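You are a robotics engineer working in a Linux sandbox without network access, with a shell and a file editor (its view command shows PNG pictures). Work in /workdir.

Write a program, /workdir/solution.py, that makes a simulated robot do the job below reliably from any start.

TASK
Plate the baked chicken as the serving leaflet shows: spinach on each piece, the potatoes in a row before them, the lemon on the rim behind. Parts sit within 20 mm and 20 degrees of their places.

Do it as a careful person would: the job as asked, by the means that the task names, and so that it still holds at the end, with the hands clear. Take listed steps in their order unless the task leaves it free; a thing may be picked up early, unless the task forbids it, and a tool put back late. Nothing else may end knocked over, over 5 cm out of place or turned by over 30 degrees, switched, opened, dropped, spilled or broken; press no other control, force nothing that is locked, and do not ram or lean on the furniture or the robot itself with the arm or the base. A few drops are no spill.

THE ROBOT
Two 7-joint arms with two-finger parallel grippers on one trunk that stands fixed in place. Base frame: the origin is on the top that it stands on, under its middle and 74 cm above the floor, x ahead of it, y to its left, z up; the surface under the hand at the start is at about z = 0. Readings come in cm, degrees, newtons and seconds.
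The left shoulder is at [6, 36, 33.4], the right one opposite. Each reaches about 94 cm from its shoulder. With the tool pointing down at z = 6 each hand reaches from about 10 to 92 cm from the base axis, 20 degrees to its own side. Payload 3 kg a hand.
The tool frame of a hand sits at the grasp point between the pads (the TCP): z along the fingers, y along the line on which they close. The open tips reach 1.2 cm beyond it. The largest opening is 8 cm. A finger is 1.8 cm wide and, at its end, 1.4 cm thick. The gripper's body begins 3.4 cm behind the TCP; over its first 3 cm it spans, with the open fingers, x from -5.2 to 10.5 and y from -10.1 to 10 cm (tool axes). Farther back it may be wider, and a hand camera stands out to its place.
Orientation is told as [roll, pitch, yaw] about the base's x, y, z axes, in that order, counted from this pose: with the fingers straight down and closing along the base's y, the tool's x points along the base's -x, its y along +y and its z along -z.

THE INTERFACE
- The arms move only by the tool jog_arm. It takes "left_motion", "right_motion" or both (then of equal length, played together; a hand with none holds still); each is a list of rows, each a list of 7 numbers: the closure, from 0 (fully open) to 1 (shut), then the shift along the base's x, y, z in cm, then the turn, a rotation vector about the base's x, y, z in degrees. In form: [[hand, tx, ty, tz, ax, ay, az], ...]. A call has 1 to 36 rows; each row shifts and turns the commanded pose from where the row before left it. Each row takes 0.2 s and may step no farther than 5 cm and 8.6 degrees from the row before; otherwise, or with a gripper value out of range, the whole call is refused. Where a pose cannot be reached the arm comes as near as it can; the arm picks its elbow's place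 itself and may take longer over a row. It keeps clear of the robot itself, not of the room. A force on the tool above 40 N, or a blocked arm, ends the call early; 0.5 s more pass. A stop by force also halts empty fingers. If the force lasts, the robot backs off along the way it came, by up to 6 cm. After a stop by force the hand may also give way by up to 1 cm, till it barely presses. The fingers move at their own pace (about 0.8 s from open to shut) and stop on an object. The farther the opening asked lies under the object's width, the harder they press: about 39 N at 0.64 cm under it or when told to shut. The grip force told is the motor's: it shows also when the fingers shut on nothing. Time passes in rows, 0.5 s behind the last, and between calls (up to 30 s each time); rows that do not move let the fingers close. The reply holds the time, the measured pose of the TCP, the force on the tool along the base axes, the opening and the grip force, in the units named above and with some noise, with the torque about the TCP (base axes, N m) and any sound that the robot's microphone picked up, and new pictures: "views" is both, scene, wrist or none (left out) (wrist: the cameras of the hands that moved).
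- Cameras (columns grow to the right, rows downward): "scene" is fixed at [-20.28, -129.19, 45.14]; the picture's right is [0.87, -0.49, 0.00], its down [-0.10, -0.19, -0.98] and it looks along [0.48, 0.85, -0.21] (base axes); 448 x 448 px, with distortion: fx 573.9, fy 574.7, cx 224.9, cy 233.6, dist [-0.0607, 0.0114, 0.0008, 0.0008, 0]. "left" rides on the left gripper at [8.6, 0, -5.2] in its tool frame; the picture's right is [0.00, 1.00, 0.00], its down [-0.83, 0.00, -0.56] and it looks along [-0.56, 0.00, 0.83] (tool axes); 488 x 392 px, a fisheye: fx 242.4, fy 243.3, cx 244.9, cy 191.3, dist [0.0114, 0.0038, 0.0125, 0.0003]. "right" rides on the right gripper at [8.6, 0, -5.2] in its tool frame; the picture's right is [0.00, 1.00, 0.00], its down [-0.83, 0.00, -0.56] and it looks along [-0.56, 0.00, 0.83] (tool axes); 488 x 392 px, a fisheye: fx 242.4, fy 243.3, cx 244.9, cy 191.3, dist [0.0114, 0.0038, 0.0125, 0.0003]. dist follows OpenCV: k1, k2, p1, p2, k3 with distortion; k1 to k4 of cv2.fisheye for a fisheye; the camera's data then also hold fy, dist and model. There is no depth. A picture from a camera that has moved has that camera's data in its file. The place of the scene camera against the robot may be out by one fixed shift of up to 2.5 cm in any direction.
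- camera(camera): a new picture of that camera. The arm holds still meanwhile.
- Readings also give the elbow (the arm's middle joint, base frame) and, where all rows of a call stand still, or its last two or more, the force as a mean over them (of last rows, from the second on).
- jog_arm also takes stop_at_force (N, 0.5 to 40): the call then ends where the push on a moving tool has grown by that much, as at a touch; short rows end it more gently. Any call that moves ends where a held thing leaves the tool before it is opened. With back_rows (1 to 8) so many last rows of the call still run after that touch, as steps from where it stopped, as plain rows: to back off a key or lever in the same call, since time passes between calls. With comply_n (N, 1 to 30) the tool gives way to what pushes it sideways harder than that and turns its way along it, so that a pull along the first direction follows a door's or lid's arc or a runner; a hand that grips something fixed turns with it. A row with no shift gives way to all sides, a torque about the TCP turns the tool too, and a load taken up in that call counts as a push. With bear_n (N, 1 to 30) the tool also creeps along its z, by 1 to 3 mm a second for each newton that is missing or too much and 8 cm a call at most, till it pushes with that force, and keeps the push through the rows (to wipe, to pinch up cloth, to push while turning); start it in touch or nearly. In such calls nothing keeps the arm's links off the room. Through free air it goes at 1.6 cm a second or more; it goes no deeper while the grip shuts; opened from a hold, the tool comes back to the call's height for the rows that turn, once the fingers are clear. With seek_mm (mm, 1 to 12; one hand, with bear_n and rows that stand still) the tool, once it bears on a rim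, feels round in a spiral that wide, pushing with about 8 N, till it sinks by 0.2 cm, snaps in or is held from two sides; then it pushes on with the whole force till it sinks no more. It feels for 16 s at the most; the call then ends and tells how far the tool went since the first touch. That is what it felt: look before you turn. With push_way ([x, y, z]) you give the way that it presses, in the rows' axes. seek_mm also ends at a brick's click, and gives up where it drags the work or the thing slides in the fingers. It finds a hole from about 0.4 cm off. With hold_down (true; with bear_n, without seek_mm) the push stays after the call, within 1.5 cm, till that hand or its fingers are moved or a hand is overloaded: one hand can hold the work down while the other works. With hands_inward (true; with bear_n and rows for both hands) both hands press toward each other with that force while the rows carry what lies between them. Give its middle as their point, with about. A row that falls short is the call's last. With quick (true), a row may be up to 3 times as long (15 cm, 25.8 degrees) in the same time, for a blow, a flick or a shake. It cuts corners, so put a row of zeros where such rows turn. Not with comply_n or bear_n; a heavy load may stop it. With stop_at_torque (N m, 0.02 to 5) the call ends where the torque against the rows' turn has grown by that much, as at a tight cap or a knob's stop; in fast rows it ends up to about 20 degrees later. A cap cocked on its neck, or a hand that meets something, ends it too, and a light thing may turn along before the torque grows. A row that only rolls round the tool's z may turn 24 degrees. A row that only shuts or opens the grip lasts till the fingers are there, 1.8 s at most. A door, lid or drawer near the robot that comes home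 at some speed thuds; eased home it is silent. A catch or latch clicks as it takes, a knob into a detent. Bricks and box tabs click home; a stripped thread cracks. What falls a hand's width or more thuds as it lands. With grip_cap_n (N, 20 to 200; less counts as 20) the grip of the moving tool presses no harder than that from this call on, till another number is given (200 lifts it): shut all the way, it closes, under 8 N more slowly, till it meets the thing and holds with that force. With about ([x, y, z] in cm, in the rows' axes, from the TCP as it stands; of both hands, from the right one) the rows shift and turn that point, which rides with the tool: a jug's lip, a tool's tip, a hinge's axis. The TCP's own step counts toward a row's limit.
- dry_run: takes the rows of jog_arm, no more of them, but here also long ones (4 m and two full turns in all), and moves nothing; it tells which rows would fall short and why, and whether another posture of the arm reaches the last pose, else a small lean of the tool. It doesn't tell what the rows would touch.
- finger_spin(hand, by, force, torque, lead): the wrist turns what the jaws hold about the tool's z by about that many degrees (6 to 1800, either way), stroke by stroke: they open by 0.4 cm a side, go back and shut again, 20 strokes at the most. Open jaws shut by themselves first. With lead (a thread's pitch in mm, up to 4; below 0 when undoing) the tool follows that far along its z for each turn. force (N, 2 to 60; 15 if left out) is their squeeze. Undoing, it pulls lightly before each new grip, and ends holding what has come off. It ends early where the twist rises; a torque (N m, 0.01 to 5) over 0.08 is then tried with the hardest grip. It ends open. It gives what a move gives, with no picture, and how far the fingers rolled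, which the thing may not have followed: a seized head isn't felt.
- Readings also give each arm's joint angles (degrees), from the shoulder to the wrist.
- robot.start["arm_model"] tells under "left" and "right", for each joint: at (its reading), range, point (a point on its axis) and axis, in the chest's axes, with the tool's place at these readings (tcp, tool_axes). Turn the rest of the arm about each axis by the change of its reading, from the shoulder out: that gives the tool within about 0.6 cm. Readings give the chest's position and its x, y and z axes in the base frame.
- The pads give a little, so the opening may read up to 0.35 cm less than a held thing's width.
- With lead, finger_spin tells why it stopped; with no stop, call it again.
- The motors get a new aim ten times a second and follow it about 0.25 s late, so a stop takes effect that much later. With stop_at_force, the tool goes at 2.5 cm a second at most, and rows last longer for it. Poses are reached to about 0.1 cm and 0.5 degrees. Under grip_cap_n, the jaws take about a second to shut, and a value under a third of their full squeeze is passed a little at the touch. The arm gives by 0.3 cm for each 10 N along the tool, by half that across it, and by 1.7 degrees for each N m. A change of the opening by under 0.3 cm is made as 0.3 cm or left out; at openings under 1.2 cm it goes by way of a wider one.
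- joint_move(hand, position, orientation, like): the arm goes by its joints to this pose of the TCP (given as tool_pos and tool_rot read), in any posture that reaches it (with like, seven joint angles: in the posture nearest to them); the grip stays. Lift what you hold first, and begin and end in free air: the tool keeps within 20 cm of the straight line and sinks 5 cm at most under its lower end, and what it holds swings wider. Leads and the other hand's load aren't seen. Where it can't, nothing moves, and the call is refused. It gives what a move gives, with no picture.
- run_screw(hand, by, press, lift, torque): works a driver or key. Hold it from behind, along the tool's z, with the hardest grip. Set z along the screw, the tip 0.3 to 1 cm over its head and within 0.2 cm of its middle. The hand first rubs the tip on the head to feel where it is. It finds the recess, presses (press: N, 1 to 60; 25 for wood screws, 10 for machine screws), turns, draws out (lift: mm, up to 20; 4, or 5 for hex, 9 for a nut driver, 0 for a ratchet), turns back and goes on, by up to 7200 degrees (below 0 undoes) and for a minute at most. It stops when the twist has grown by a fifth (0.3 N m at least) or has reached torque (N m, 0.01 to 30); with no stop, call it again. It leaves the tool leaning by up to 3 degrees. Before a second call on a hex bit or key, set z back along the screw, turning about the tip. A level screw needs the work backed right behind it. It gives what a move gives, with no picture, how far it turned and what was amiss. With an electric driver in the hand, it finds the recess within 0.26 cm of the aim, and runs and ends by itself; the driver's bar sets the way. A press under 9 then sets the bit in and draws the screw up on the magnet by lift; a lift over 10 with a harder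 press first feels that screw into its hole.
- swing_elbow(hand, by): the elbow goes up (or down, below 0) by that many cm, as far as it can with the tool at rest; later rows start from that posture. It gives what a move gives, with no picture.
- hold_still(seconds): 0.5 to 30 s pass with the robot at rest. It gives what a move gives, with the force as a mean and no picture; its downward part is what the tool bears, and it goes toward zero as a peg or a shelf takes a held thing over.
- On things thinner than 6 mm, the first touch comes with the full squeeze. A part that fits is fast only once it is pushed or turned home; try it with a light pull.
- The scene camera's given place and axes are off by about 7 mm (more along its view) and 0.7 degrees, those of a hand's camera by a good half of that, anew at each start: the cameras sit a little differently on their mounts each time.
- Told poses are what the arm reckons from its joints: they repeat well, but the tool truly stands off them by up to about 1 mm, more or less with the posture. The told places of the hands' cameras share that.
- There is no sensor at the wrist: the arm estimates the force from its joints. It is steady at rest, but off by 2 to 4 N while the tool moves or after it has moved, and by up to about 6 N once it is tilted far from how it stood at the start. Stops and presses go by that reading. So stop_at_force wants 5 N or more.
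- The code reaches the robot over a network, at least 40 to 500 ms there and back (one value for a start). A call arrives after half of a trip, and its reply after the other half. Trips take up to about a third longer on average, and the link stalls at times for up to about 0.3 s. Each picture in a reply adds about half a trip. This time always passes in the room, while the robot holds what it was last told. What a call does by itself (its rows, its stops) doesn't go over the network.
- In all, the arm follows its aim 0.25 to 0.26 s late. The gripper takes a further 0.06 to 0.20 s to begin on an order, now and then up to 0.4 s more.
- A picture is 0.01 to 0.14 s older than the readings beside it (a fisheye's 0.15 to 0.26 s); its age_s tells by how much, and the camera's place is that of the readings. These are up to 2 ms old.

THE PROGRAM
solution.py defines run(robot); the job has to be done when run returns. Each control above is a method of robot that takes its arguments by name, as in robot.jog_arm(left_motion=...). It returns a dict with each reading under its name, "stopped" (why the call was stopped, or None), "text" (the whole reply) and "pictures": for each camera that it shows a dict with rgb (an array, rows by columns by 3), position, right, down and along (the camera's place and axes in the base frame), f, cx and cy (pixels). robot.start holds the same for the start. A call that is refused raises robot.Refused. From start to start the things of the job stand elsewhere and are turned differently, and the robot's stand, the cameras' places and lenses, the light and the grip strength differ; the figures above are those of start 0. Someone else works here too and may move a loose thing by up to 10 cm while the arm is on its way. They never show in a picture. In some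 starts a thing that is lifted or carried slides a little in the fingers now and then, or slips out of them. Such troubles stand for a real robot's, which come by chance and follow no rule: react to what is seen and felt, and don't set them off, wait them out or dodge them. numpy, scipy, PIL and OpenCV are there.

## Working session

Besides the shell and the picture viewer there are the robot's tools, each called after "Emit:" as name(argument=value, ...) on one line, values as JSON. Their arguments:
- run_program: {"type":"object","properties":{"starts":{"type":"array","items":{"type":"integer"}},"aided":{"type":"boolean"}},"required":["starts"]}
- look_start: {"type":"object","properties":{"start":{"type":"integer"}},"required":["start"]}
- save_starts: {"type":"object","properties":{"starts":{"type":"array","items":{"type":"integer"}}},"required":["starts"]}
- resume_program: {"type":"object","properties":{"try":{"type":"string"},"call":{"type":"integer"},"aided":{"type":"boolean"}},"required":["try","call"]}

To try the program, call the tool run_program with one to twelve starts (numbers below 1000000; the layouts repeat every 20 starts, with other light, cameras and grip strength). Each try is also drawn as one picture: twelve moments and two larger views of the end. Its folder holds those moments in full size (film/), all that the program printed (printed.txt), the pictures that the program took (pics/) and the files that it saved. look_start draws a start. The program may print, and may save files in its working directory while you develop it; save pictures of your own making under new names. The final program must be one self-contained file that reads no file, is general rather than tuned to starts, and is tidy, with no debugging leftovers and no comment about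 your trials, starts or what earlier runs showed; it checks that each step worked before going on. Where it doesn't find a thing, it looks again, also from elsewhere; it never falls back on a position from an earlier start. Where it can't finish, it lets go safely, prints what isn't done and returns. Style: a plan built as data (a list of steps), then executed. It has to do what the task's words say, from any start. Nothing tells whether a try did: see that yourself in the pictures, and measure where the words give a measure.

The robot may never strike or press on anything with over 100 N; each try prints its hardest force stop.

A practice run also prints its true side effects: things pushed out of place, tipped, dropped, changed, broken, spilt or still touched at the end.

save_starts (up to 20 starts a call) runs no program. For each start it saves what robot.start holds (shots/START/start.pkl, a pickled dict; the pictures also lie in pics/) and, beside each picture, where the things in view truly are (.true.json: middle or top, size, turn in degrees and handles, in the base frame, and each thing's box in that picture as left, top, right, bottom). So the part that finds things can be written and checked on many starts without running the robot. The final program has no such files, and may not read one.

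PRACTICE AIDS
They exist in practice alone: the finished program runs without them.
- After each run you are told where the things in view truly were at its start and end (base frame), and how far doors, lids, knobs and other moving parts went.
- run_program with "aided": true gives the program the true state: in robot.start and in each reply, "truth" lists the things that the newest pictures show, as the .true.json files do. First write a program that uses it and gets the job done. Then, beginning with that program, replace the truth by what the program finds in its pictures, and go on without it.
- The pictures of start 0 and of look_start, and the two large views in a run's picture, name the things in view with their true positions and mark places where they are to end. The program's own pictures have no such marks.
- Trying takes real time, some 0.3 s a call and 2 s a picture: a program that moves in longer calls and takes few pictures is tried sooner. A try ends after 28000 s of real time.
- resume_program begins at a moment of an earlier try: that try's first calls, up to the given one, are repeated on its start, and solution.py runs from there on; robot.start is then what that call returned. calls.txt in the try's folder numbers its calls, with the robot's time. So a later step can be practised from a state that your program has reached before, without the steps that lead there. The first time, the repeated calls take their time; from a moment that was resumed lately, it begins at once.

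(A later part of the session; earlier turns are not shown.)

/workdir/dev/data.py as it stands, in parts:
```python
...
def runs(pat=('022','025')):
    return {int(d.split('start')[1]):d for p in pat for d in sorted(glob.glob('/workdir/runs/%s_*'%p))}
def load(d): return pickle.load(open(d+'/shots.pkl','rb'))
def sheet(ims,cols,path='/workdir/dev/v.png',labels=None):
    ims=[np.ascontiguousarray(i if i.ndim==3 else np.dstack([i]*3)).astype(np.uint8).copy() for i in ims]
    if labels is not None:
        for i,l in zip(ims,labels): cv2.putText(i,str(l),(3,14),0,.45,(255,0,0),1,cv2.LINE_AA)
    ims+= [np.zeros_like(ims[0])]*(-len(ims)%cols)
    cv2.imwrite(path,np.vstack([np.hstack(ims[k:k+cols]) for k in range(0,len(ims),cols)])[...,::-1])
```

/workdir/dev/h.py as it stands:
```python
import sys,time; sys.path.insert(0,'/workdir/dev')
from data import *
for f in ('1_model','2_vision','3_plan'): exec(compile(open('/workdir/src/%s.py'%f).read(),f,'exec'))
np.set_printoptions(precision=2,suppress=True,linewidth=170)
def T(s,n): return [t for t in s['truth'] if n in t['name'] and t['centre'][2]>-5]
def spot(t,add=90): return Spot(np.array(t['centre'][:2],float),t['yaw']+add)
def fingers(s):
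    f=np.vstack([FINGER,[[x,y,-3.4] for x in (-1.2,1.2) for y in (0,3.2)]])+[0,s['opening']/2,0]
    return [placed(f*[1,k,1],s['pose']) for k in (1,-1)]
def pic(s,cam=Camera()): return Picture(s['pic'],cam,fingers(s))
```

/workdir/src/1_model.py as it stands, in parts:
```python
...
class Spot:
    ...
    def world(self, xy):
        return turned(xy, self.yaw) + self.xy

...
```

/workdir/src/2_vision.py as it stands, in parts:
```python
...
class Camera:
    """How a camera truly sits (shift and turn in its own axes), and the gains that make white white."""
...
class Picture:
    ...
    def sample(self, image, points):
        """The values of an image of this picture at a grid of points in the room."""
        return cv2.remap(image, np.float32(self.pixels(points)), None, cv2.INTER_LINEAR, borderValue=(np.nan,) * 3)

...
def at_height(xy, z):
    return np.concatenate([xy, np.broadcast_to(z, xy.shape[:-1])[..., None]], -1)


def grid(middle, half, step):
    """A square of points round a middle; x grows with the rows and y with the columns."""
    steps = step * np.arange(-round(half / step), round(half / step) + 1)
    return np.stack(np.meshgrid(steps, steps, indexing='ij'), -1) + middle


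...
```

```bash
cd /workdir; cat src/3_plan.py
```

```text
# ------------------------------------------------------------------ the hands' shape and reach

SHOULDERS = {'left': np.array([6.0, 36.0, 33.4]), 'right': np.array([6.0, -36.0, 33.4])}
SIDES = {'left': 1, 'right': -1}
OTHER = {'left': 'right', 'right': 'left'}
WIDE_OPEN, FINGERTIP = 8.0, 1.2
CAMERA = np.array([8.6, 0.0, -5.2])
FINGER = np.array([[x, share * thickness, z]
                   for z, thickness in ((FINGERTIP, 1.4), (0.3, 1.45), (-0.6, 1.5), (-1.4, 2.0), (-2.2, 2.6))
                   for x in (-0.9, 0, 0.9) for share in (0, 0.5, 1)])
PALM = np.array([*itertools.product((-2.2, 0, 2.2), np.linspace(-10.1, 10.1, 25), (-3.4,)),
                 *itertools.product((-2.8, 2.8), (-10.1, 10.1), (-6.5, -10)),
                 *itertools.product((-5.3, -3.7), (-1.7, 0, 1.7), (-4.2, -8)),
                 *itertools.product((7.5, 9, 10.6), (-1.3, 0, 1.3), (-4.6, -7)),
                 *itertools.product((-7, 7), (-7, 7), (-24,))])


def tool_axes(pose):
    return Rotation.from_euler('xyz', pose[3:], degrees=True).as_matrix() * [-1, 1, -1]


def placed(points, pose):
    return points @ tool_axes(pose).T + pose[:3]


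def hand_shape(opening):
    """Points on the fingers, the palm and the wrist, in the tool's axes."""
    finger = FINGER + [0, opening / 2, 0]
    return np.vstack([finger, finger * [1, -1, 1], PALM])


def food_shape(food, lift=0.0):
    """Points on a piece as it lies, or lifted by so much."""
    body = BODIES[food.kind]
    return np.c_[food.world(body[:, :2]), body[:, 2] + food.z + lift]


def withdrawn(pose, distance):
    """The pose drawn back along the fingers."""
    return np.r_[pose[:3] - distance * tool_axes(pose)[:, 2], pose[3:]]


def raised_to(pose, z):
    return withdrawn(pose, (z - pose[2]) / -tool_axes(pose)[2, 2])


def wrist_middle(hand, pose):
    """The yaw at which the last joint is in the middle of its range."""
    x, y, _ = withdrawn(pose, 20.7)[:3] - SHOULDERS[hand]
    return math.degrees(math.atan2(y, x)) - 45 * SIDES[hand]


def unwound(hand, pose):
    """The pose with its yaw counted as the last joint turns."""
    middle = wrist_middle(hand, pose)
    return np.r_[pose[:5], middle + wrapped(pose[5] - middle)]


def in_reach(hand, pose):
    """Whether the arm gets there with its elbow up and away from the other arm."""
    axis = tool_axes(pose)[:, 2]
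    to_shoulder = SHOULDERS[hand] - (pose[:3] - 20.7 * axis)
    along = to_shoulder @ axis
    span = math.hypot(along, length(to_shoulder - along * axis) - 8.8)
    return (21.4 < span < 70 and abs(pose[5] - wrist_middle(hand, pose)) < 152
            and length(pose[:2] - SHOULDERS[OTHER[hand]][:2]) > 27)


def hands_near(xy):
    return sorted(SHOULDERS, key=lambda hand: length(xy - SHOULDERS[hand][:2]))


def between(poses, step, turn):
    """The poses after the first, with more in between so that no step is longer than given."""
    filled = []
    for a, b in zip(poses, poses[1:]):
        count = max(1, math.ceil(length(b[:3] - a[:3]) / step), math.ceil(np.abs(b[3:] - a[3:]).sum() / turn))
        filled += [a + (b - a) * k / count for k in range(1, count + 1)]
    return filled


# ------------------------------------------------------------------ planning moves

HOVER = 6.0         # how far a hand stays back before it goes in
RELEASE_GAP = 0.35  # how far each finger stands off a piece that it has let go
SPARES = (0.7, 0.45, 0.25)  # how far each finger may stand off a piece on the way in
LEAST_ROOM, FAIR_ROOM, AMPLE_ROOM = 0.18, 0.35, 0.6
PITCHES = (0, 10, 20, 28, 36, -10, -20)


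@dataclass(frozen=True)
class Hold:
    """How a hand meets a piece: 'pinch' grips it, 'cage' pushes it about between loose
    fingers, 'press' drags it under the shut fingertips."""
    hand: str
    way: str
    turn: float
    pitch: float
    shift: float
    height: float
    opening: float = 0.0

    def pose(self, food):
        yaw = food.yaw + self.turn
        xy = food.xy + turned([self.shift, 0], yaw)
        if self.way == 'cage':
            xy = xy + turned([0, 0.25], food.yaw)
        roll = food.slope * math.cos(math.radians(self.turn)) if food.kind is LEMON else 0.0
        xy = xy + turned([0, -self.height * math.sin(math.radians(roll))], yaw)
        return unwound(self.hand, np.r_[xy, food.z + self.height, roll, self.pitch, yaw])

    def release(self, food):
        return 0.0 if self.way == 'press' else 2 * (food.kind.half[1] + RELEASE_GAP)


@dataclass(frozen=True)
class Move:
    """Take a piece to a goal: through the air, or along its floor by way of some stations."""
    food: Food
    goal: Food
    hold: Hold
    stations: tuple = ()

    def slide_route(self):
        start = self.hold.pose(self.food)
        return [np.r_[self.hold.pose(station)[:2], start[2:5], start[5] + station.yaw - self.food.yaw]
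                for station in (self.food, *self.stations, self.goal)]


class Planner:
    """Chooses holds and routes that keep the hand clear of everything in the scene."""

    def __init__(self, scene):
        self.scene = scene

    def free(self, hand, pose, shape, margin, skip=None):
        points = placed(shape, pose)
        return (in_reach(hand, pose) and self.scene.headroom(points) > margin
                and self.scene.room(points, skip) > margin)

    def route(self, hand, start, goal, shape, margin=1.0, skip=None):
        """Poses that lead to the goal: straight, or turning at a place with room for that."""
        z = max(start[2], goal[2])
        ways = [[goal]]
        for rise, (x, y) in itertools.product((0, 6), ((35, 18), (36, 36), (28, 0))):
            hub = [x, y * SIDES[hand], z + rise]
            ways.append([np.r_[hub, start[3:]], np.r_[hub, goal[3:]], goal])
        for way in ways:
            if all(self.free(hand, pose, shape, margin, skip) for pose in between([start] + way, 1.5, 12)):
                return way
        return None

    def carry_route(self, move, start):
        """The lowest way for a held piece from the start pose to a little over its goal."""
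        end = move.hold.pose(move.goal)
        taken = move.hold.pose(move.food)
        load = (food_shape(move.food) - taken[:3]) @ tool_axes(taken)
        shape = np.vstack([hand_shape(move.food.kind.grip_width), load])
        for z in max(start[2], end[2] + 1.5, taken[2] + 1.5) + np.arange(0, 7.5, 0.75):
            up = raised_to(start, z)
            way = self.route(move.hold.hand, up, raised_to(end, z), shape, 0.7, move.food)
            if way:
                return [up] + way
        return None

    def room_to_enter(self, hold, food, opening, skip):
        """The least room that the hand has on its way in to a piece; below zero if it can't."""
        pose = hold.pose(food)
        if not (in_reach(hold.hand, pose) and in_reach(hold.hand, withdrawn(pose, HOVER))):
            return -1.0
        shape = hand_shape(opening)
        points = np.vstack([placed(shape, withdrawn(pose, back)) for back in (0, 1.2, 3)])
        on_floor = food.kind is LEMON and hold.way == 'pinch'
        if self.scene.headroom(points) < (-0.15 if on_floor else 0.1):
            return -1.0
        return self.scene.room(points, skip)

    def holds(self, hand, food, way, pitch):
        """The holds at this pitch with room for the fingers, as (cost, room, hold), the best first."""
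        kind, found = food.kind, []
        turns = range(0, 360, 30 if way == 'press' else min(kind.repeat, 180))
        heights = {'pinch': kind.grip_heights, 'cage': (2.1, 2.35), 'press': (kind.height + FINGERTIP,)}[way]
        for turn, shift, height in itertools.product(turns, kind.grip_shifts, heights):
            hold = Hold(hand, way, turn, pitch, shift, height)
            best = LEAST_ROOM
            for spare in SPARES:
                if spare <= best:
                    break
                opening = 0.0 if way == 'press' else 2 * (kind.half[1] + spare)
                room = min(self.room_to_enter(hold, food, opening, food), spare)
                if room > best:
                    best, hold = room, replace(hold, opening=opening)
                if room < -0.5:
                    break
            if best > LEAST_ROOM:
                cost = (4 * (SPARES[0] - best) + 1.5 * abs(shift) + 0.3 * heights.index(height)
                        + 0.003 * abs(hold.pose(food)[5]))
                found.append((cost, best, hold))
        return sorted(found, key=lambda item: item[0])

    def carries(self, hand, food, place, least_room):
        """Moves that take a piece through the air to a place, the best first."""
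        if min(self.scene.room(food_shape(food, lift), food) for lift in (1, 2, 3)) < -0.35:
            return
        goals = [replace(place, yaw=place.yaw + turn, z=place.z + drop)
                 for turn in range(0, 360, max(food.kind.repeat, 45)) for drop in (0, 0.3)]
        for pitch in (0,) if food.kind is LEMON else PITCHES:
            options = []
            for cost, room, hold in self.holds(hand, food, 'pinch', pitch)[:12]:
                for goal in goals if room > least_room else ():
                    room_there = self.room_to_enter(hold, goal, hold.release(food), food)
                    swing = abs(hold.pose(goal)[5] - hold.pose(food)[5])
                    if room_there > 0.0:
                        more = 3 * max(SPARES[0] - room_there, 0) + 0.004 * swing + goal.z - place.z
                        options.append((cost + more, Move(food, goal, hold)))
            for _, move in sorted(options, key=lambda item: item[0])[:3]:
                if self.carry_route(move, move.hold.pose(food)):
                    yield move

    def slides(self, hand, food, place):
        """Moves that slide a piece along its floor to where it can be carried from."""
        holds = [hold for way in (('cage',) if food.kind is LEMON else ('pinch', 'press')) for pitch in PITCHES
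                 for _, _, hold in self.holds(hand, food, way, pitch)[:4]]
        for distance in (2.0, 3.0, 4.5, 6.5, 9.0, 12.0) if holds else ():
            for *stations, goal in self.tracks(food, distance):
                move = next(filter(self.hand_follows, (Move(food, goal, hold, tuple(stations)) for hold in holds)), None)
                if move and self.can_carry_from(move, place):
                    yield move

    def tracks(self, food, distance):
        """Free tracks of this length, the best first. A caged wedge goes only sideways, but it
        can be turned before and after."""
        wedge = food.kind is LEMON
        tight = min(self.scene.room(food_shape(food), food), 0.15) - 0.15
        found = []
        for first, way, last in (itertools.product((0, 40, -40), (90, -90, 70, -70, 110, -110), (0, 40, -40, 80, -80))
                                 if wedge else itertools.product((0,), range(0, 360, 30), (0,))):
            start = replace(food, yaw=food.yaw + first)
            moved = self.scene.resting(food.kind, start.world(turned([distance, 0], way)), start.yaw)
            goal = replace(moved, yaw=moved.yaw + last)
            room = self.scene.room(food_shape(goal), food)
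            if room < 0.8 or abs(goal.z - food.z) > 0.2:
                continue
            track = [food, start, moved, goal]
            if all(self.scene.room(food_shape(replace(a, xy=a.xy + t * (b.xy - a.xy), yaw=a.yaw + t * (b.yaw - a.yaw))),
                                   food) > tight for a, b in zip(track, track[1:]) for t in (0.2, 0.4, 0.6, 0.8, 1)):
                found.append(((2 * abs(first) + abs(last)) / 40 - room, track[1:]))
        return [track for _, track in sorted(found, key=lambda item: item[0])]

    def hand_follows(self, move):
        shape = hand_shape(move.hold.release(move.food))
        return all(self.free(move.hold.hand, pose, shape, 0.08, move.food)
                   for pose in between(move.slide_route(), 1.0, 15))

    def can_carry_from(self, slide, place):
        """Whether the piece, once slid, can be carried to its place with room to spare."""
        foods = self.scene.foods
        self.scene.foods = [slide.goal if food is slide.food else food for food in foods]
        carry = next(self.carries(slide.hold.hand, slide.goal, place, AMPLE_ROOM), None)
        self.scene.foods = foods
        return carry is not None

    def moves(self, pieces, place):
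        """All ways of getting one of these pieces to a place, or ready to go there, the best first."""
        pieces = sorted(pieces, key=lambda food: length(food.xy - SHOULDERS[hands_near(food.xy)[0]][:2]))
        for rank in (0, 1):
            for food in pieces:
                yield from self.carries(hands_near(food.xy)[rank], food, place, FAIR_ROOM)
            for food in reversed(pieces):
                yield from self.slides(hands_near(food.xy)[rank], food, place)
            for food in pieces:
                yield from self.carries(hands_near(food.xy)[rank], food, place, LEAST_ROOM)

    def viewpoints(self, hand, xy, height, yaw):
        """Poses with the camera over a point, or as near to that as there is room for."""
        for back, rise, pitch in itertools.product((0, 2, 4, 7, 10), (0, 5), (20, 30)):
            pose = np.array([0.0, 0.0, 0.0, 0.0, pitch, yaw])
            pose[:3] = np.r_[xy, height + rise] - [back, 0, 0] - tool_axes(pose) @ CAMERA
            pose = unwound(hand, pose)
            if self.free(hand, pose, hand_shape(WIDE_OPEN), 1.5):
                yield pose
```

```bash
cd /workdir; cat src/4_job.py
```

```text
# ------------------------------------------------------------------ moving the hands

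class Hands:
    """Moves the hands through poses and works the fingers."""

    def __init__(self, robot):
        self.robot = robot
        self.readings = robot.start
        self.asked = dict.fromkeys(SHOULDERS, WIDE_OPEN)

    def pose(self, hand):
        return unwound(hand, np.r_[self.readings[hand + '_tool_pos'], self.readings[hand + '_tool_rot']])

    def row(self, hand, shift=(0, 0, 0), turn=(0, 0, 0)):
        return [float(value) for value in (np.clip(1 - self.asked[hand] / WIDE_OPEN, 0, 1), *shift, *turn)]

    def rows(self, hand, poses, step, turn):
        path = [self.pose(hand)]
        path += between(path + list(poses), step, turn)
        turns = Rotation.from_euler('xyz', [pose[3:] for pose in path], degrees=True)
        return [self.row(hand, (b - a)[:3], (turns[k + 1] * turns[k].inv()).as_rotvec(degrees=True))
                for k, (a, b) in enumerate(zip(path, path[1:]))]

    def jog(self, hand, rows, **options):
        """Plays rows; False if the robot stopped them early."""
        for first in range(0, len(rows), 36):
            self.readings = self.robot.jog_arm(**{hand + '_motion': rows[first:first + 36]}, **options)
            if self.readings['stopped']:
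                LOG('stop', self.readings['stopped'][:70], self.pose(hand).round(1))  #D
                return False
        return True

    def move(self, hand, poses, step=4.0, turn=8.0, **options):
        """Goes through the poses; False if the hand did not get to the last."""
        if not self.jog(hand, self.rows(hand, poses, step, turn) + [self.row(hand)], **options):
            return False
        miss = self.pose(hand) - poses[-1]
        if not (length(miss[:3]) < 0.8 and length(miss[3:]) < 4): LOG('miss', miss.round(1))  #D
        return length(miss[:3]) < 0.8 and length(miss[3:]) < 4

    def can_pass(self, hand, poses):
        reply = self.robot.dry_run(**{hand + '_motion': self.rows(hand, poses, 100, 60)})
        if 'every row is in reach' not in reply['text']: LOG('dry', reply['text'][:150])  #D
        return 'every row is in reach' in reply['text']

    def set_opening(self, hand, opening, rows=3, **options):
        self.asked[hand] = opening
        self.jog(hand, [self.row(hand)] * rows, **options)

    def holds(self, hand, kind):
        return (self.readings[hand + '_grip_force'] > 0.7
                and abs(self.readings[hand + '_opening'] - kind.grip_width) < 1.0)

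    def pinch(self, hand, kind, **options):
        """Closes until the pads press lightly, always from just outside the piece so that they
        meet it softly. False if nothing is there."""
        for opening in kind.grip_width - np.arange(0, 0.7, 0.15):
            self.set_opening(hand, opening + 0.6, **options)
            self.set_opening(hand, opening, **options)
            if self.readings['stopped'] or self.readings[hand + '_grip_force'] > 8:
                LOG('jump %.2f %.2f/%.1f' % (self.asked[hand], self.readings[hand + '_opening'], self.readings[hand + '_grip_force']))  #D
                self.set_opening(hand, opening)
            LOG('pinch %.2f %.2f/%.1f' % (self.asked[hand], self.readings[hand + '_opening'], self.readings[hand + '_grip_force']))  #D
            if self.readings[hand + '_grip_force'] > 2.5:
                break
        return self.holds(hand, kind)


# ------------------------------------------------------------------ doing the job

WIDE_VIEW, CLOSE_VIEW = 30.0, 22.0  # heights of the camera
TOUCH = 7.0                         # the push in newtons that ends a careful move
ATTEMPTS = 8                        # for one step
SEARCH = [(34, 28), (34, -28), (32, 0), (36, 46), (36, -46), (46, 14), (46, -14), (22, 14), (22, -14),
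          (50, 36), (50, -36), (24, 50), (24, -50)]


class Job:
    """Works through the plan, looking before and after every move."""

    def __init__(self, robot):
        self.robot = robot
        self.hands = Hands(robot)
        self.scene = Scene()
        self.planner = Planner(self.scene)
        self.mounts = {}
        self.active = None

    # -- getting about

    @staticmethod
    def rest_pose(hand):
        return np.array([36.0, 50 * SIDES[hand], 50, 0, 0, 0])

    def begin(self):
        """Takes both hands up over the leaflet and out to the sides."""
        for hand in SHOULDERS:
            pose = self.hands.pose(hand)
            self.hands.set_opening(hand, 0.0); LOG('fmax', self.hands.readings[hand + '_grip_force'], self.hands.readings[hand + '_opening']); self.hands.asked[hand] = 8.0  #D
            self.hands.move(hand, [np.r_[pose[:2], max(pose[2], 38), pose[3:]], self.rest_pose(hand)])

    def travel(self, hand, goal):
        """Takes an empty hand to a pose, after the other has made way."""
        if self.active not in (None, hand):
            self.park()
        start = self.hands.pose(hand)
        shape = hand_shape(max(self.hands.asked[hand], self.hands.readings[hand + '_opening']))
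        way = self.planner.route(hand, start, goal, shape, 0.6)
        if way is None:
            LOG('noroute', start.round(0), goal.round(0))  #D
            return False
        self.active = hand
        return self.hands.move(hand, way)

    def park(self):
        if self.active is not None:
            hand, pose = self.active, self.hands.pose(self.active)
            if not self.travel(hand, self.rest_pose(hand)):
                self.hands.move(hand, [raised_to(pose, max(pose[2], 14)), self.rest_pose(hand)])
            self.active = None

    # -- looking

    def picture(self, hand, tag=''):
        reply = self.robot.camera(camera=hand)
        KEEP(self, hand, reply, tag)  #D
        return Picture(reply['pictures'][hand], self.mounts.get(hand, np.zeros(6)), reply.get('truth'))

    def picture_over(self, hand, xy, height, yaw=0.0, tag=''):
        """A picture from above a point, or None if the hand can't get there."""
        self.hands.asked[hand] = WIDE_OPEN
        for pose in itertools.islice(self.planner.viewpoints(hand, xy, height, yaw), 3):
            if self.travel(hand, pose):
                return self.picture(hand, tag)
        return None

    def look(self, xy, height, hand=None, tag=''):
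        """Brings the scene up to date round a point."""
        xy = np.asarray(xy, float)
        if hand is None:
            hand = self.active if self.active and abs(xy[1]) < 12 else hands_near(xy)[0]
        picture = self.picture_over(hand, xy, height, tag=tag)
        if picture is not None:
            observe(self.scene, picture)

    def calibrate(self, hand):
        """Finds how the camera sits on a hand, from the plate's rim seen from several sides."""
        side = -SIDES[hand]
        views = [self.picture_over(hand, self.scene.plate.xy + shift, height, yaw * side, 'cal')
                 for shift, height, yaw in (((0, 0), 30, 0), ((2, 4 * side), 27, 80), ((3, 0), 19, 160), ((0, 0), 17, 70), ((-3, -4 * side), 20, 0))]
        self.mounts[hand] = np.zeros(6)

    def survey(self):
        self.look(SEARCH[2], 36, 'right', 'first')
        self.look(self.scene.plate.xy + [12, 0], WIDE_VIEW + 2, 'right', 'leaf')
        self.calibrate('right')
        self.look(SEARCH[1], WIDE_VIEW + 3, tag='survey')
        self.look(SEARCH[0], WIDE_VIEW + 3, tag='survey')
        self.calibrate('left')

    def loose(self, step):
        """The pieces that a step may use: strays on the plate first, else all that aren't served."""
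        served = [self.scene.served(other, 1.8, 18) for other in PLAN if other is not step]
        pieces = [food for food in self.scene.foods if food.kind is step.kind and food not in served]
        return [food for food in pieces if length(food.xy - self.scene.plate.xy) < PLATE_RADIUS] or pieces

    def search(self, step):
        """Looks all over the table until a piece for the step turns up."""
        for xy in SEARCH:
            if self.loose(step):
                break
            self.look(xy, WIDE_VIEW, tag='search')
        return self.loose(step)

    # -- handling

    def choose(self, step):
        """The best move for a step that the arm can really make."""
        pieces = self.loose(step)
        for move in itertools.islice(self.planner.moves(pieces, self.scene.place(step)), 8):
            hold, taken = move.hold, move.hold.pose(move.food)
            if self.active != hold.hand:
                self.park()
            way = self.planner.route(hold.hand, self.hands.pose(hold.hand), withdrawn(taken, HOVER),
                                     hand_shape(hold.opening), 0.6)
            onward = move.slide_route() if move.stations else self.planner.carry_route(move, taken) + [hold.pose(move.goal)]
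            if way and self.hands.can_pass(hold.hand, way + [taken] + onward):
                return move
        return None

    def reach_for(self, move):
        """Brings the fingers round the piece. Gives the move as last seen, or None."""
        hand = move.hold.hand
        self.hands.asked[hand] = move.hold.opening
        if not self.travel(hand, withdrawn(move.hold.pose(move.food), HOVER)):
            return None
        seen = confirm(self.scene, self.picture(hand, 'pre'), move.food)
        if seen is None:
            LOG('gone')  #D
            return None
        self.scene.foods = [seen if food is move.food else food for food in self.scene.foods]
        move = replace(move, food=seen)
        taken = move.hold.pose(seen)
        by_touch = move.hold.way == 'pinch' and seen.kind is LEMON
        if not (self.hands.move(hand, [withdrawn(taken, HOVER - 1.5)], 1.5)
                and self.hands.move(hand, [withdrawn(taken, 0.8)], 0.45, stop_at_force=TOUCH)
                and self.hands.move(hand, [withdrawn(taken, -0.25 * by_touch)], 0.15, stop_at_force=TOUCH)):
            if self.hands.pose(hand)[2] > taken[2] + 0.6:
                return None
        return move

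    def grip(self, move):
        """Takes hold. The slippery wedge is only held by its foot, so the fingertips bear on the floor."""
        hand, kind = move.hold.hand, move.food.kind
        if kind is not LEMON:
            return self.hands.pinch(hand, kind)
        self.hands.set_opening(hand, move.hold.opening, bear_n=5)
        return self.hands.pinch(hand, kind, bear_n=5)

    def slide(self, move):
        hand, way = move.hold.hand, move.slide_route()[1:]
        if move.hold.way == 'press':
            push = dict(bear_n=7 if move.food.kind is CHICKEN else 4, push_way=[0, 0, -1])
            self.hands.set_opening(hand, 0.0, **push)
            level = self.hands.pose(hand)[2]
            LOG('press z %.2f' % (level - way[0][2]), self.hands.readings[hand + '_contact_force'])  #D
            self.hands.move(hand, [np.r_[pose[:2], level, pose[3:]] for pose in way], 0.3, **push)
        elif move.hold.way == 'cage':
            self.hands.set_opening(hand, 1.7 - 0.8 * (move.hold.height - 2.1))
            self.hands.move(hand, way, 0.6, 6, stop_at_force=2 * TOUCH)
        elif self.grip(move):
            self.hands.move(hand, [pose + [0, 0, 0.1, 0, 0, 0] for pose in way], 0.6, 6, stop_at_force=2 * TOUCH)

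    def carry(self, move, step):
        """Lifts the piece, takes it over the plate and sets it down; False if it was lost on the way."""
        hand, kind = move.hold.hand, move.food.kind
        if not self.grip(move):
            return False
        for _ in range(3):
            way = self.planner.carry_route(move, self.hands.pose(hand))
            if way is None:
                LOG('nocarry')  #D
                break
            if not (self.hands.move(hand, way[:1], 0.6) and self.hands.holds(hand, kind)
                    and self.hands.move(hand, way[1:], 2.5, 7) and self.hands.holds(hand, kind)):
                LOG('lost', self.hands.readings[hand + '_opening'], self.hands.readings[hand + '_grip_force'])  #D
                return False
            if not follow_plate(self.scene, self.picture(hand, 'hover')):
                break
            place = self.scene.place(step)
            move = replace(move, goal=replace(place, yaw=move.goal.yaw + wrapped(place.yaw - move.goal.yaw, kind.repeat)))
        end = move.hold.pose(move.goal) + [0, 0, 0.08, 0, 0, 0]
        self.hands.move(hand, [withdrawn(end, 1.2)], 0.5, stop_at_force=TOUCH) and \
            self.hands.move(hand, [end], 0.2, stop_at_force=TOUCH)
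        LOG('put %.2f/%.1f' % (self.hands.readings[hand + '_opening'], self.hands.readings[hand + '_grip_force']))  #D
        self.scene.foods = [food for food in self.scene.foods if food is not move.food]
        return True

    def let_go(self, hand, opening):
        """Opens the fingers a little and draws them back out."""
        if self.hands.asked[hand] < opening:
            self.hands.set_opening(hand, opening)
        pose = self.hands.pose(hand)
        if pose[2] < 12:
            self.hands.move(hand, [raised_to(pose, pose[2] + 2.5)], 0.6)
            self.hands.move(hand, [raised_to(pose, max(pose[2] + 4, 9.5))], 2.5)

    def serve(self, step):
        """Brings a piece to the place of a step and sees that it lies there."""
        for attempt in range(ATTEMPTS):
            if self.scene.served(step) or (attempt > 2 and self.scene.served(step, 1.6, 16)):
                return
            pieces = self.search(step)
            if not pieces:
                return
            self.look(np.mean([food.xy for food in pieces if length(food.xy - pieces[0].xy) < 12], 0), CLOSE_VIEW, tag='close')
            planned = self.choose(step) if self.loose(step) else None
            if planned is None:
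                LOG('noplan', step.name)  #D
                continue
            LOG(step.name, planned.hold.hand, planned.hold.way, 'slide' * bool(planned.stations), planned.hold.pose(planned.food).round(1), planned.hold.pose(planned.goal).round(1), planned.hold.opening)  #D
            hand, move = planned.hold.hand, self.reach_for(planned)
            carried = False
            if move is not None and move.stations:
                self.slide(move)
            elif move is not None:
                carried = self.carry(move, step)
            left_at = self.hands.pose(hand)[:2]
            self.let_go(hand, planned.hold.release(planned.food))
            if carried:
                self.look(self.scene.plate.xy, WIDE_VIEW, hand, 'plate')
            elif not (move and move.stations):
                self.look(left_at, WIDE_VIEW, hand, 'lost')
            else:
                self.scene.foods = [move.goal if food is move.food else food for food in self.scene.foods]

    def undone(self):
        return [step for step in PLAN if not self.scene.served(step, 1.8, 18)]

    def work(self):
        self.begin()
        self.survey()
        for _ in range(2):
            for step in self.undone():
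                if not {other.name for other in self.undone()} & set(step.needs):
                    self.serve(step)
        self.park()


def run(robot):
    job = Job(robot)
    try:  #D
        job.work()
    finally:  #D
        FINISH(job)  #D
    print('Not done:', ', '.join(step.name for step in job.undone()) or 'nothing')
```

```bash
cd /workdir; cat dev/data.py; python3 - <<'E'
exec(open('dev/h.py').read())
R=runs(); print(R)
S=load(R[0])
print([(i,s['tag'],s['hand'][0]) for i,s in enumerate(S)])
print(S[0]['truth'])
sheet([S[i]['pic']['rgb'] for i in (0,1,2,7,8,14,15,16,17)],3)
E
```

```text
import pickle,glob,numpy as np,cv2
def runs(pat=('022','025')):
    return {int(d.split('start')[1]):d for p in pat for d in sorted(glob.glob('/workdir/runs/%s_*'%p))}
def load(d): return pickle.load(open(d+'/shots.pkl','rb'))
def sheet(ims,cols,path='/workdir/dev/v.png',labels=None):
    ims=[np.ascontiguousarray(i if i.ndim==3 else np.dstack([i]*3)).astype(np.uint8).copy() for i in ims]
    if labels is not None:
        for i,l in zip(ims,labels): cv2.putText(i,str(l),(3,14),0,.45,(255,0,0),1,cv2.LINE_AA)
    ims+= [np.zeros_like(ims[0])]*(-len(ims)%cols)
    cv2.imwrite(path,np.vstack([np.hstack(ims[k:k+cols]) for k in range(0,len(ims),cols)])[...,::-1])
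{40: '/workdir/runs/022_start40', 41: '/workdir/runs/022_start41', 42: '/workdir/runs/022_start42', 43: '/workdir/runs/022_start43', 44: '/workdir/runs/022_start44', 45: '/workdir/runs/022_start45', 46: '/workdir/runs/022_start46', 47: '/workdir/runs/022_start47', 48: '/workdir/runs/022_start48', 49: '/workdir/runs/022_start49', 50: '/workdir/runs/025_start50', 51: '/workdir/runs/025_start51', 52: '/workdir/runs/025_start52', 53: '/workdir/runs/025_start53', 54: '/workdir/runs/025_start54', 55: '/workdir/runs/025_start55', 56: '/workdir/runs/025_start56', 57: '/workdir/runs/025_start57', 58: '/workdir/runs/025_start58', 59: '/workdir/runs/025_start59'}Traceback (most recent call last):
  File "<stdin>", line 3, in <module>
KeyError: 0
```

View /workdir/dev/v.png

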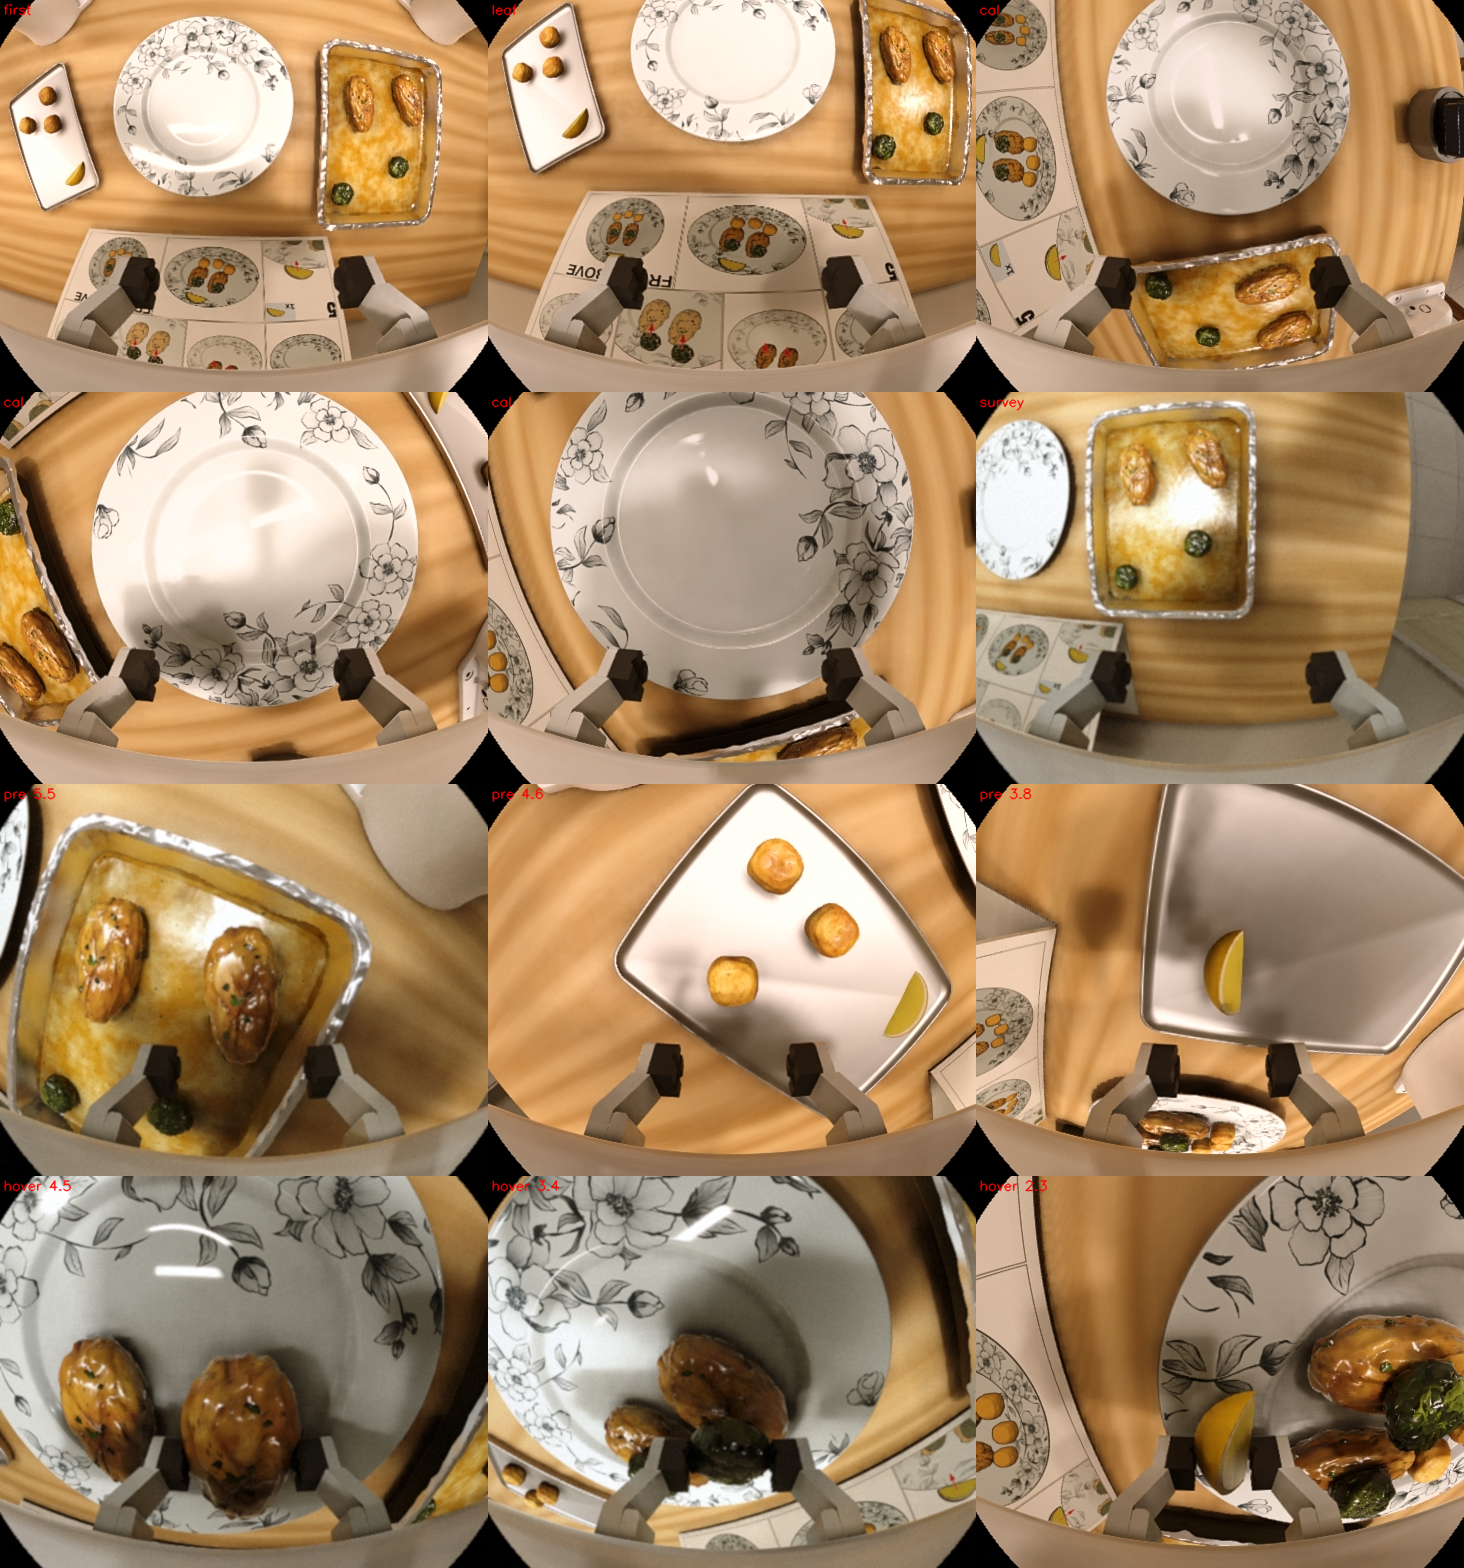

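```bash
cd /workdir; cat >> dev/h.py <<'E'
CAMS=pickle.load(open('/workdir/dev/cams.pkl','rb'))
def cpic(n,s): return pic(s,Camera(*map(tuple,CAMS[n,s['hand']])))
def show(im): return np.uint8(np.clip(np.nan_to_num(im)*255,0,255))
E
python3 - <<'E'
exec(open('dev/h.py').read())
R=runs()
S=load(R[40])
print([(i,s['tag'],s['hand'][0]) for i,s in enumerate(S)])
for t in S[0]['truth']: print(t)
ims=[];lab=[]
for n in range(40,60):
    S=load(R[n])
    s=[s for s in S if s['tag']=='close'][0]
    p=cpic(n,s)
    for t in T(s,'chicken'):
        sp=spot(t,0)
        g=at_height(sp.world(grid([0,0],6,0.05)[::-1,::-1][:,50:-50]),1.5)
        ims.append(show(p.sample(p.rgb,g))); lab.append('%d %s'%(n,t['name'][-6:]))
sheet(ims,10,labels=lab)
E
```

```text
[(0, 'first', 'r'), (1, 'leaf', 'r'), (2, 'cal', 'r'), (3, 'cal', 'r'), (4, 'cal', 'r'), (5, 'cal', 'r'), (6, 'cal', 'r'), (7, 'survey', 'r'), (8, 'survey', 'l'), (9, 'cal', 'l'), (10, 'cal', 'l'), (11, 'cal', 'l'), (12, 'cal', 'l'), (13, 'cal', 'l'), (14, 'close', 'l'), (15, 'pre', 'l'), (16, 'hover', 'l'), (17, 'plate', 'l'), (18, 'close', 'l'), (19, 'pre', 'l'), (20, 'hover', 'l'), (21, 'plate', 'l'), (22, 'close', 'l'), (23, 'pre', 'l'), (24, 'hover', 'l'), (25, 'plate', 'l'), (26, 'close', 'l'), (27, 'pre', 'l'), (28, 'close', 'l'), (29, 'pre', 'l'), (30, 'hover', 'l'), (31, 'plate', 'l'), (32, 'close', 'r'), (33, 'pre', 'r'), (34, 'hover', 'r'), (35, 'plate', 'r'), (36, 'close', 'r'), (37, 'pre', 'r'), (38, 'hover', 'r'), (39, 'plate', 'r'), (40, 'close', 'r'), (41, 'pre', 'r'), (42, 'hover', 'r'), (43, 'plate', 'r'), (44, 'close', 'r'), (45, 'pre', 'r'), (46, 'lost', 'r'), (47, 'close', 'r'), (48, 'pre', 'r'), (49, 'hover', 'r'), (50, 'plate', 'r')]
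{'name': 'flowered serving plate', 'centre': [36.0, 2.1, 1.1], 'size': [26.8, 26.8, 2.3], 'yaw': -96.0, 'tilt': 0, 'foot_top_z': [0.0, 2.3]}
{'name': 'baked chicken piece', 'centre': [32.3, 35.7, 1.7], 'size': [8.8, 4.6, 2.6], 'yaw': -7.0, 'tilt': 0, 'foot_top_z': [0.4, 3.0]}
{'name': 'creamed spinach clump', 'centre': [44.6, 33.6, 1.3], 'size': [3.6, 3.6, 1.7], 'yaw': 95.0, 'tilt': 0, 'foot_top_z': [0.4, 2.1]}
{'name': 'baked chicken piece', 'centre': [32.3, 27.3, 1.7], 'size': [8.8, 4.6, 2.6], 'yaw': 7.0, 'tilt': 0, 'foot_top_z': [0.4, 3.0]}
{'name': 'creamed spinach clump', 'centre': [47.8, 24.5, 1.3], 'size': [3.6, 3.6, 1.7], 'yaw': -159.0, 'tilt': 0, 'foot_top_z': [0.4, 2.1]}
{'name': 'roast potato', 'centre': [29.3, -20.7, 1.7], 'size': [3.2, 3.2, 2.5], 'yaw': -87.0, 'tilt': 0, 'foot_top_z': [0.4, 2.9]}
{'name': 'roast potato', 'centre': [32.2, -27.5, 1.7], 'size': [3.2, 3.2, 2.5], 'yaw': -47.0, 'tilt': 0, 'foot_top_z': [0.4, 2.9]}
{'name': 'roast potato', 'centre': [35.4, -19.9, 1.7], 'size': [3.2, 3.2, 2.5], 'yaw': -41.0, 'tilt': 0, 'foot_top_z': [0.4, 2.9]}
{'name': 'lemon wedge', 'centre': [40.2, -30.4, 1.3], 'size': [6.0, 2.4, 1.9], 'yaw': -169.0, 'tilt': 0, 'foot_top_z': [0.4, 2.3]}
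{'name': 'serving leaflet', 'centre': [62.9, 3.4, 13.3], 'size': [42.0, 19.3, 26.5], 'yaw': -91.0, 'tilt': 0, 'foot_top_z': [0.0, 26.5]}
{'name': 'steel tray', 'centre': [36.4, -23.8, 0.6], 'size': [17.0, 24.0, 1.1], 'yaw': -87.0, 'tilt': 0, 'foot_top_z': [0.0, 1.1]}
{'name': 'small foil-lined pan', 'centre': [37.3, 31.5, 1.8], 'size': [22.0, 28.0, 3.5], 'yaw': -90.0, 'tilt': 0, 'foot_top_z': [0.0, 3.5]}
```

View /workdir/dev/v.png

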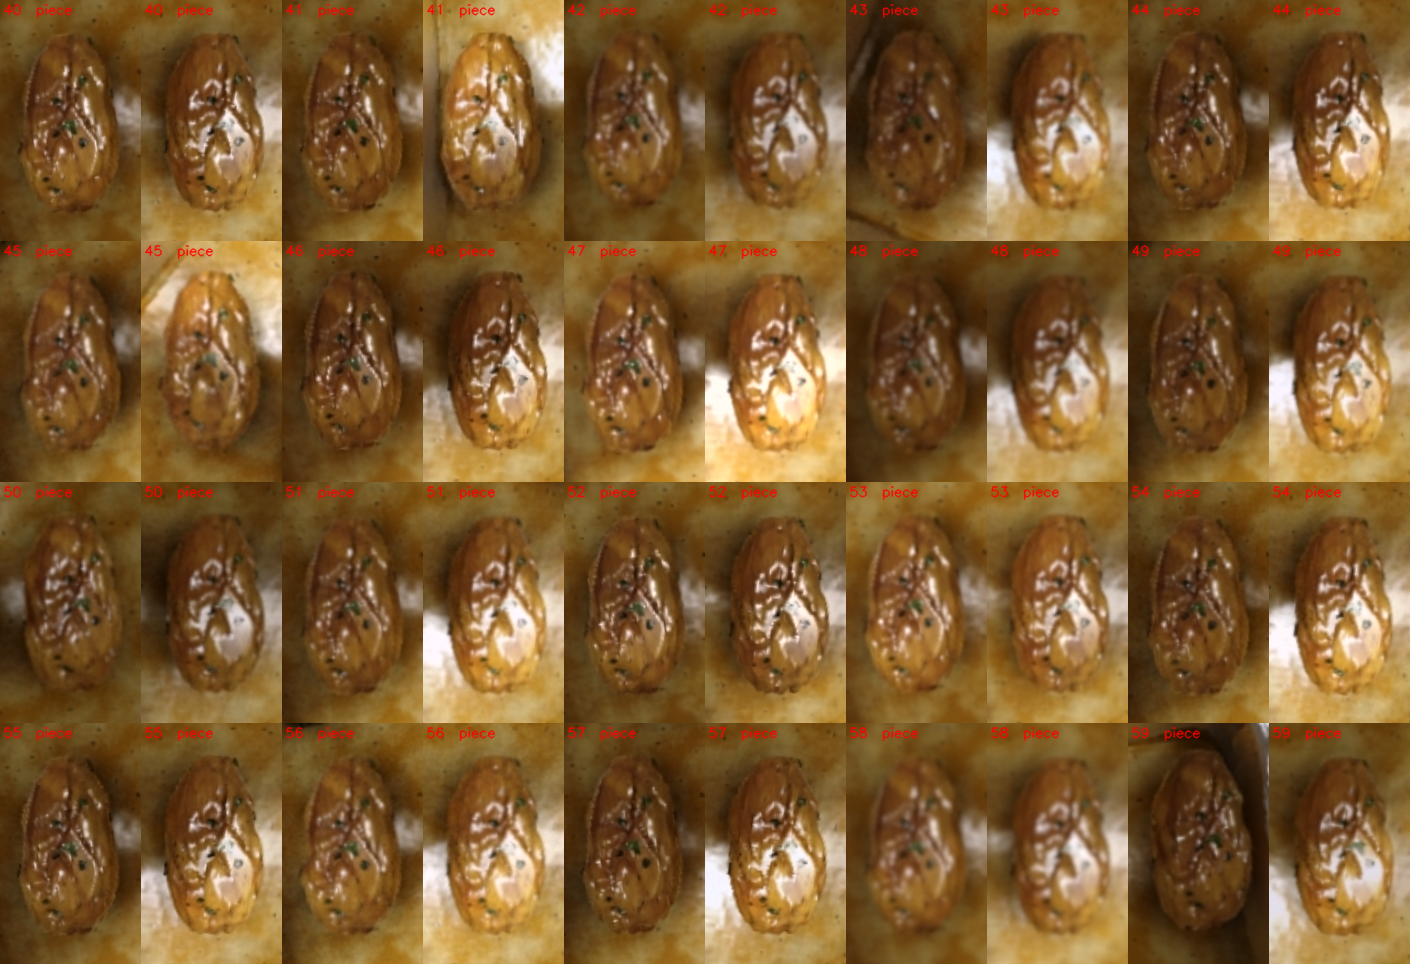

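```bash
cd /workdir; python3 - <<'E'
exec(open('dev/h.py').read())
R=runs()
ims=[];lab=[]
for n,tag in ((41,'close'),(43,'close'),(45,'close'),(47,'survey'),(58,'close'),(59,'close'),(50,'pre'),(52,'pre')):
    S=load(R[n])
    s=[s for s in S if s['tag']==tag and s['hand']=='left'][0]
    p=cpic(n,s)
    t=T(s,'pan')[0]
    g=at_height(spot(t).world(grid([0,0],16,0.09)[::-1,::-1][:,30:-30]),1.4)
    rgb=p.sample(cv2.GaussianBlur(p.rgb,(0,0),0.8),g)
    r,gr,b=np.moveaxis(rgb,-1,0)
    hue=np.degrees(np.arctan2(1.732*(gr-b),2*r-gr-b))
    lg=np.log((r+.02)/(gr+.02))
    ims+=[show(rgb),cv2.applyColorMap(show((hue-15)/45),cv2.COLORMAP_TURBO)[...,::-1],cv2.applyColorMap(show(lg/.8),cv2.COLORMAP_TURBO)[...,::-1]]
sheet(ims,6)
E
```

```text
(no output)
```

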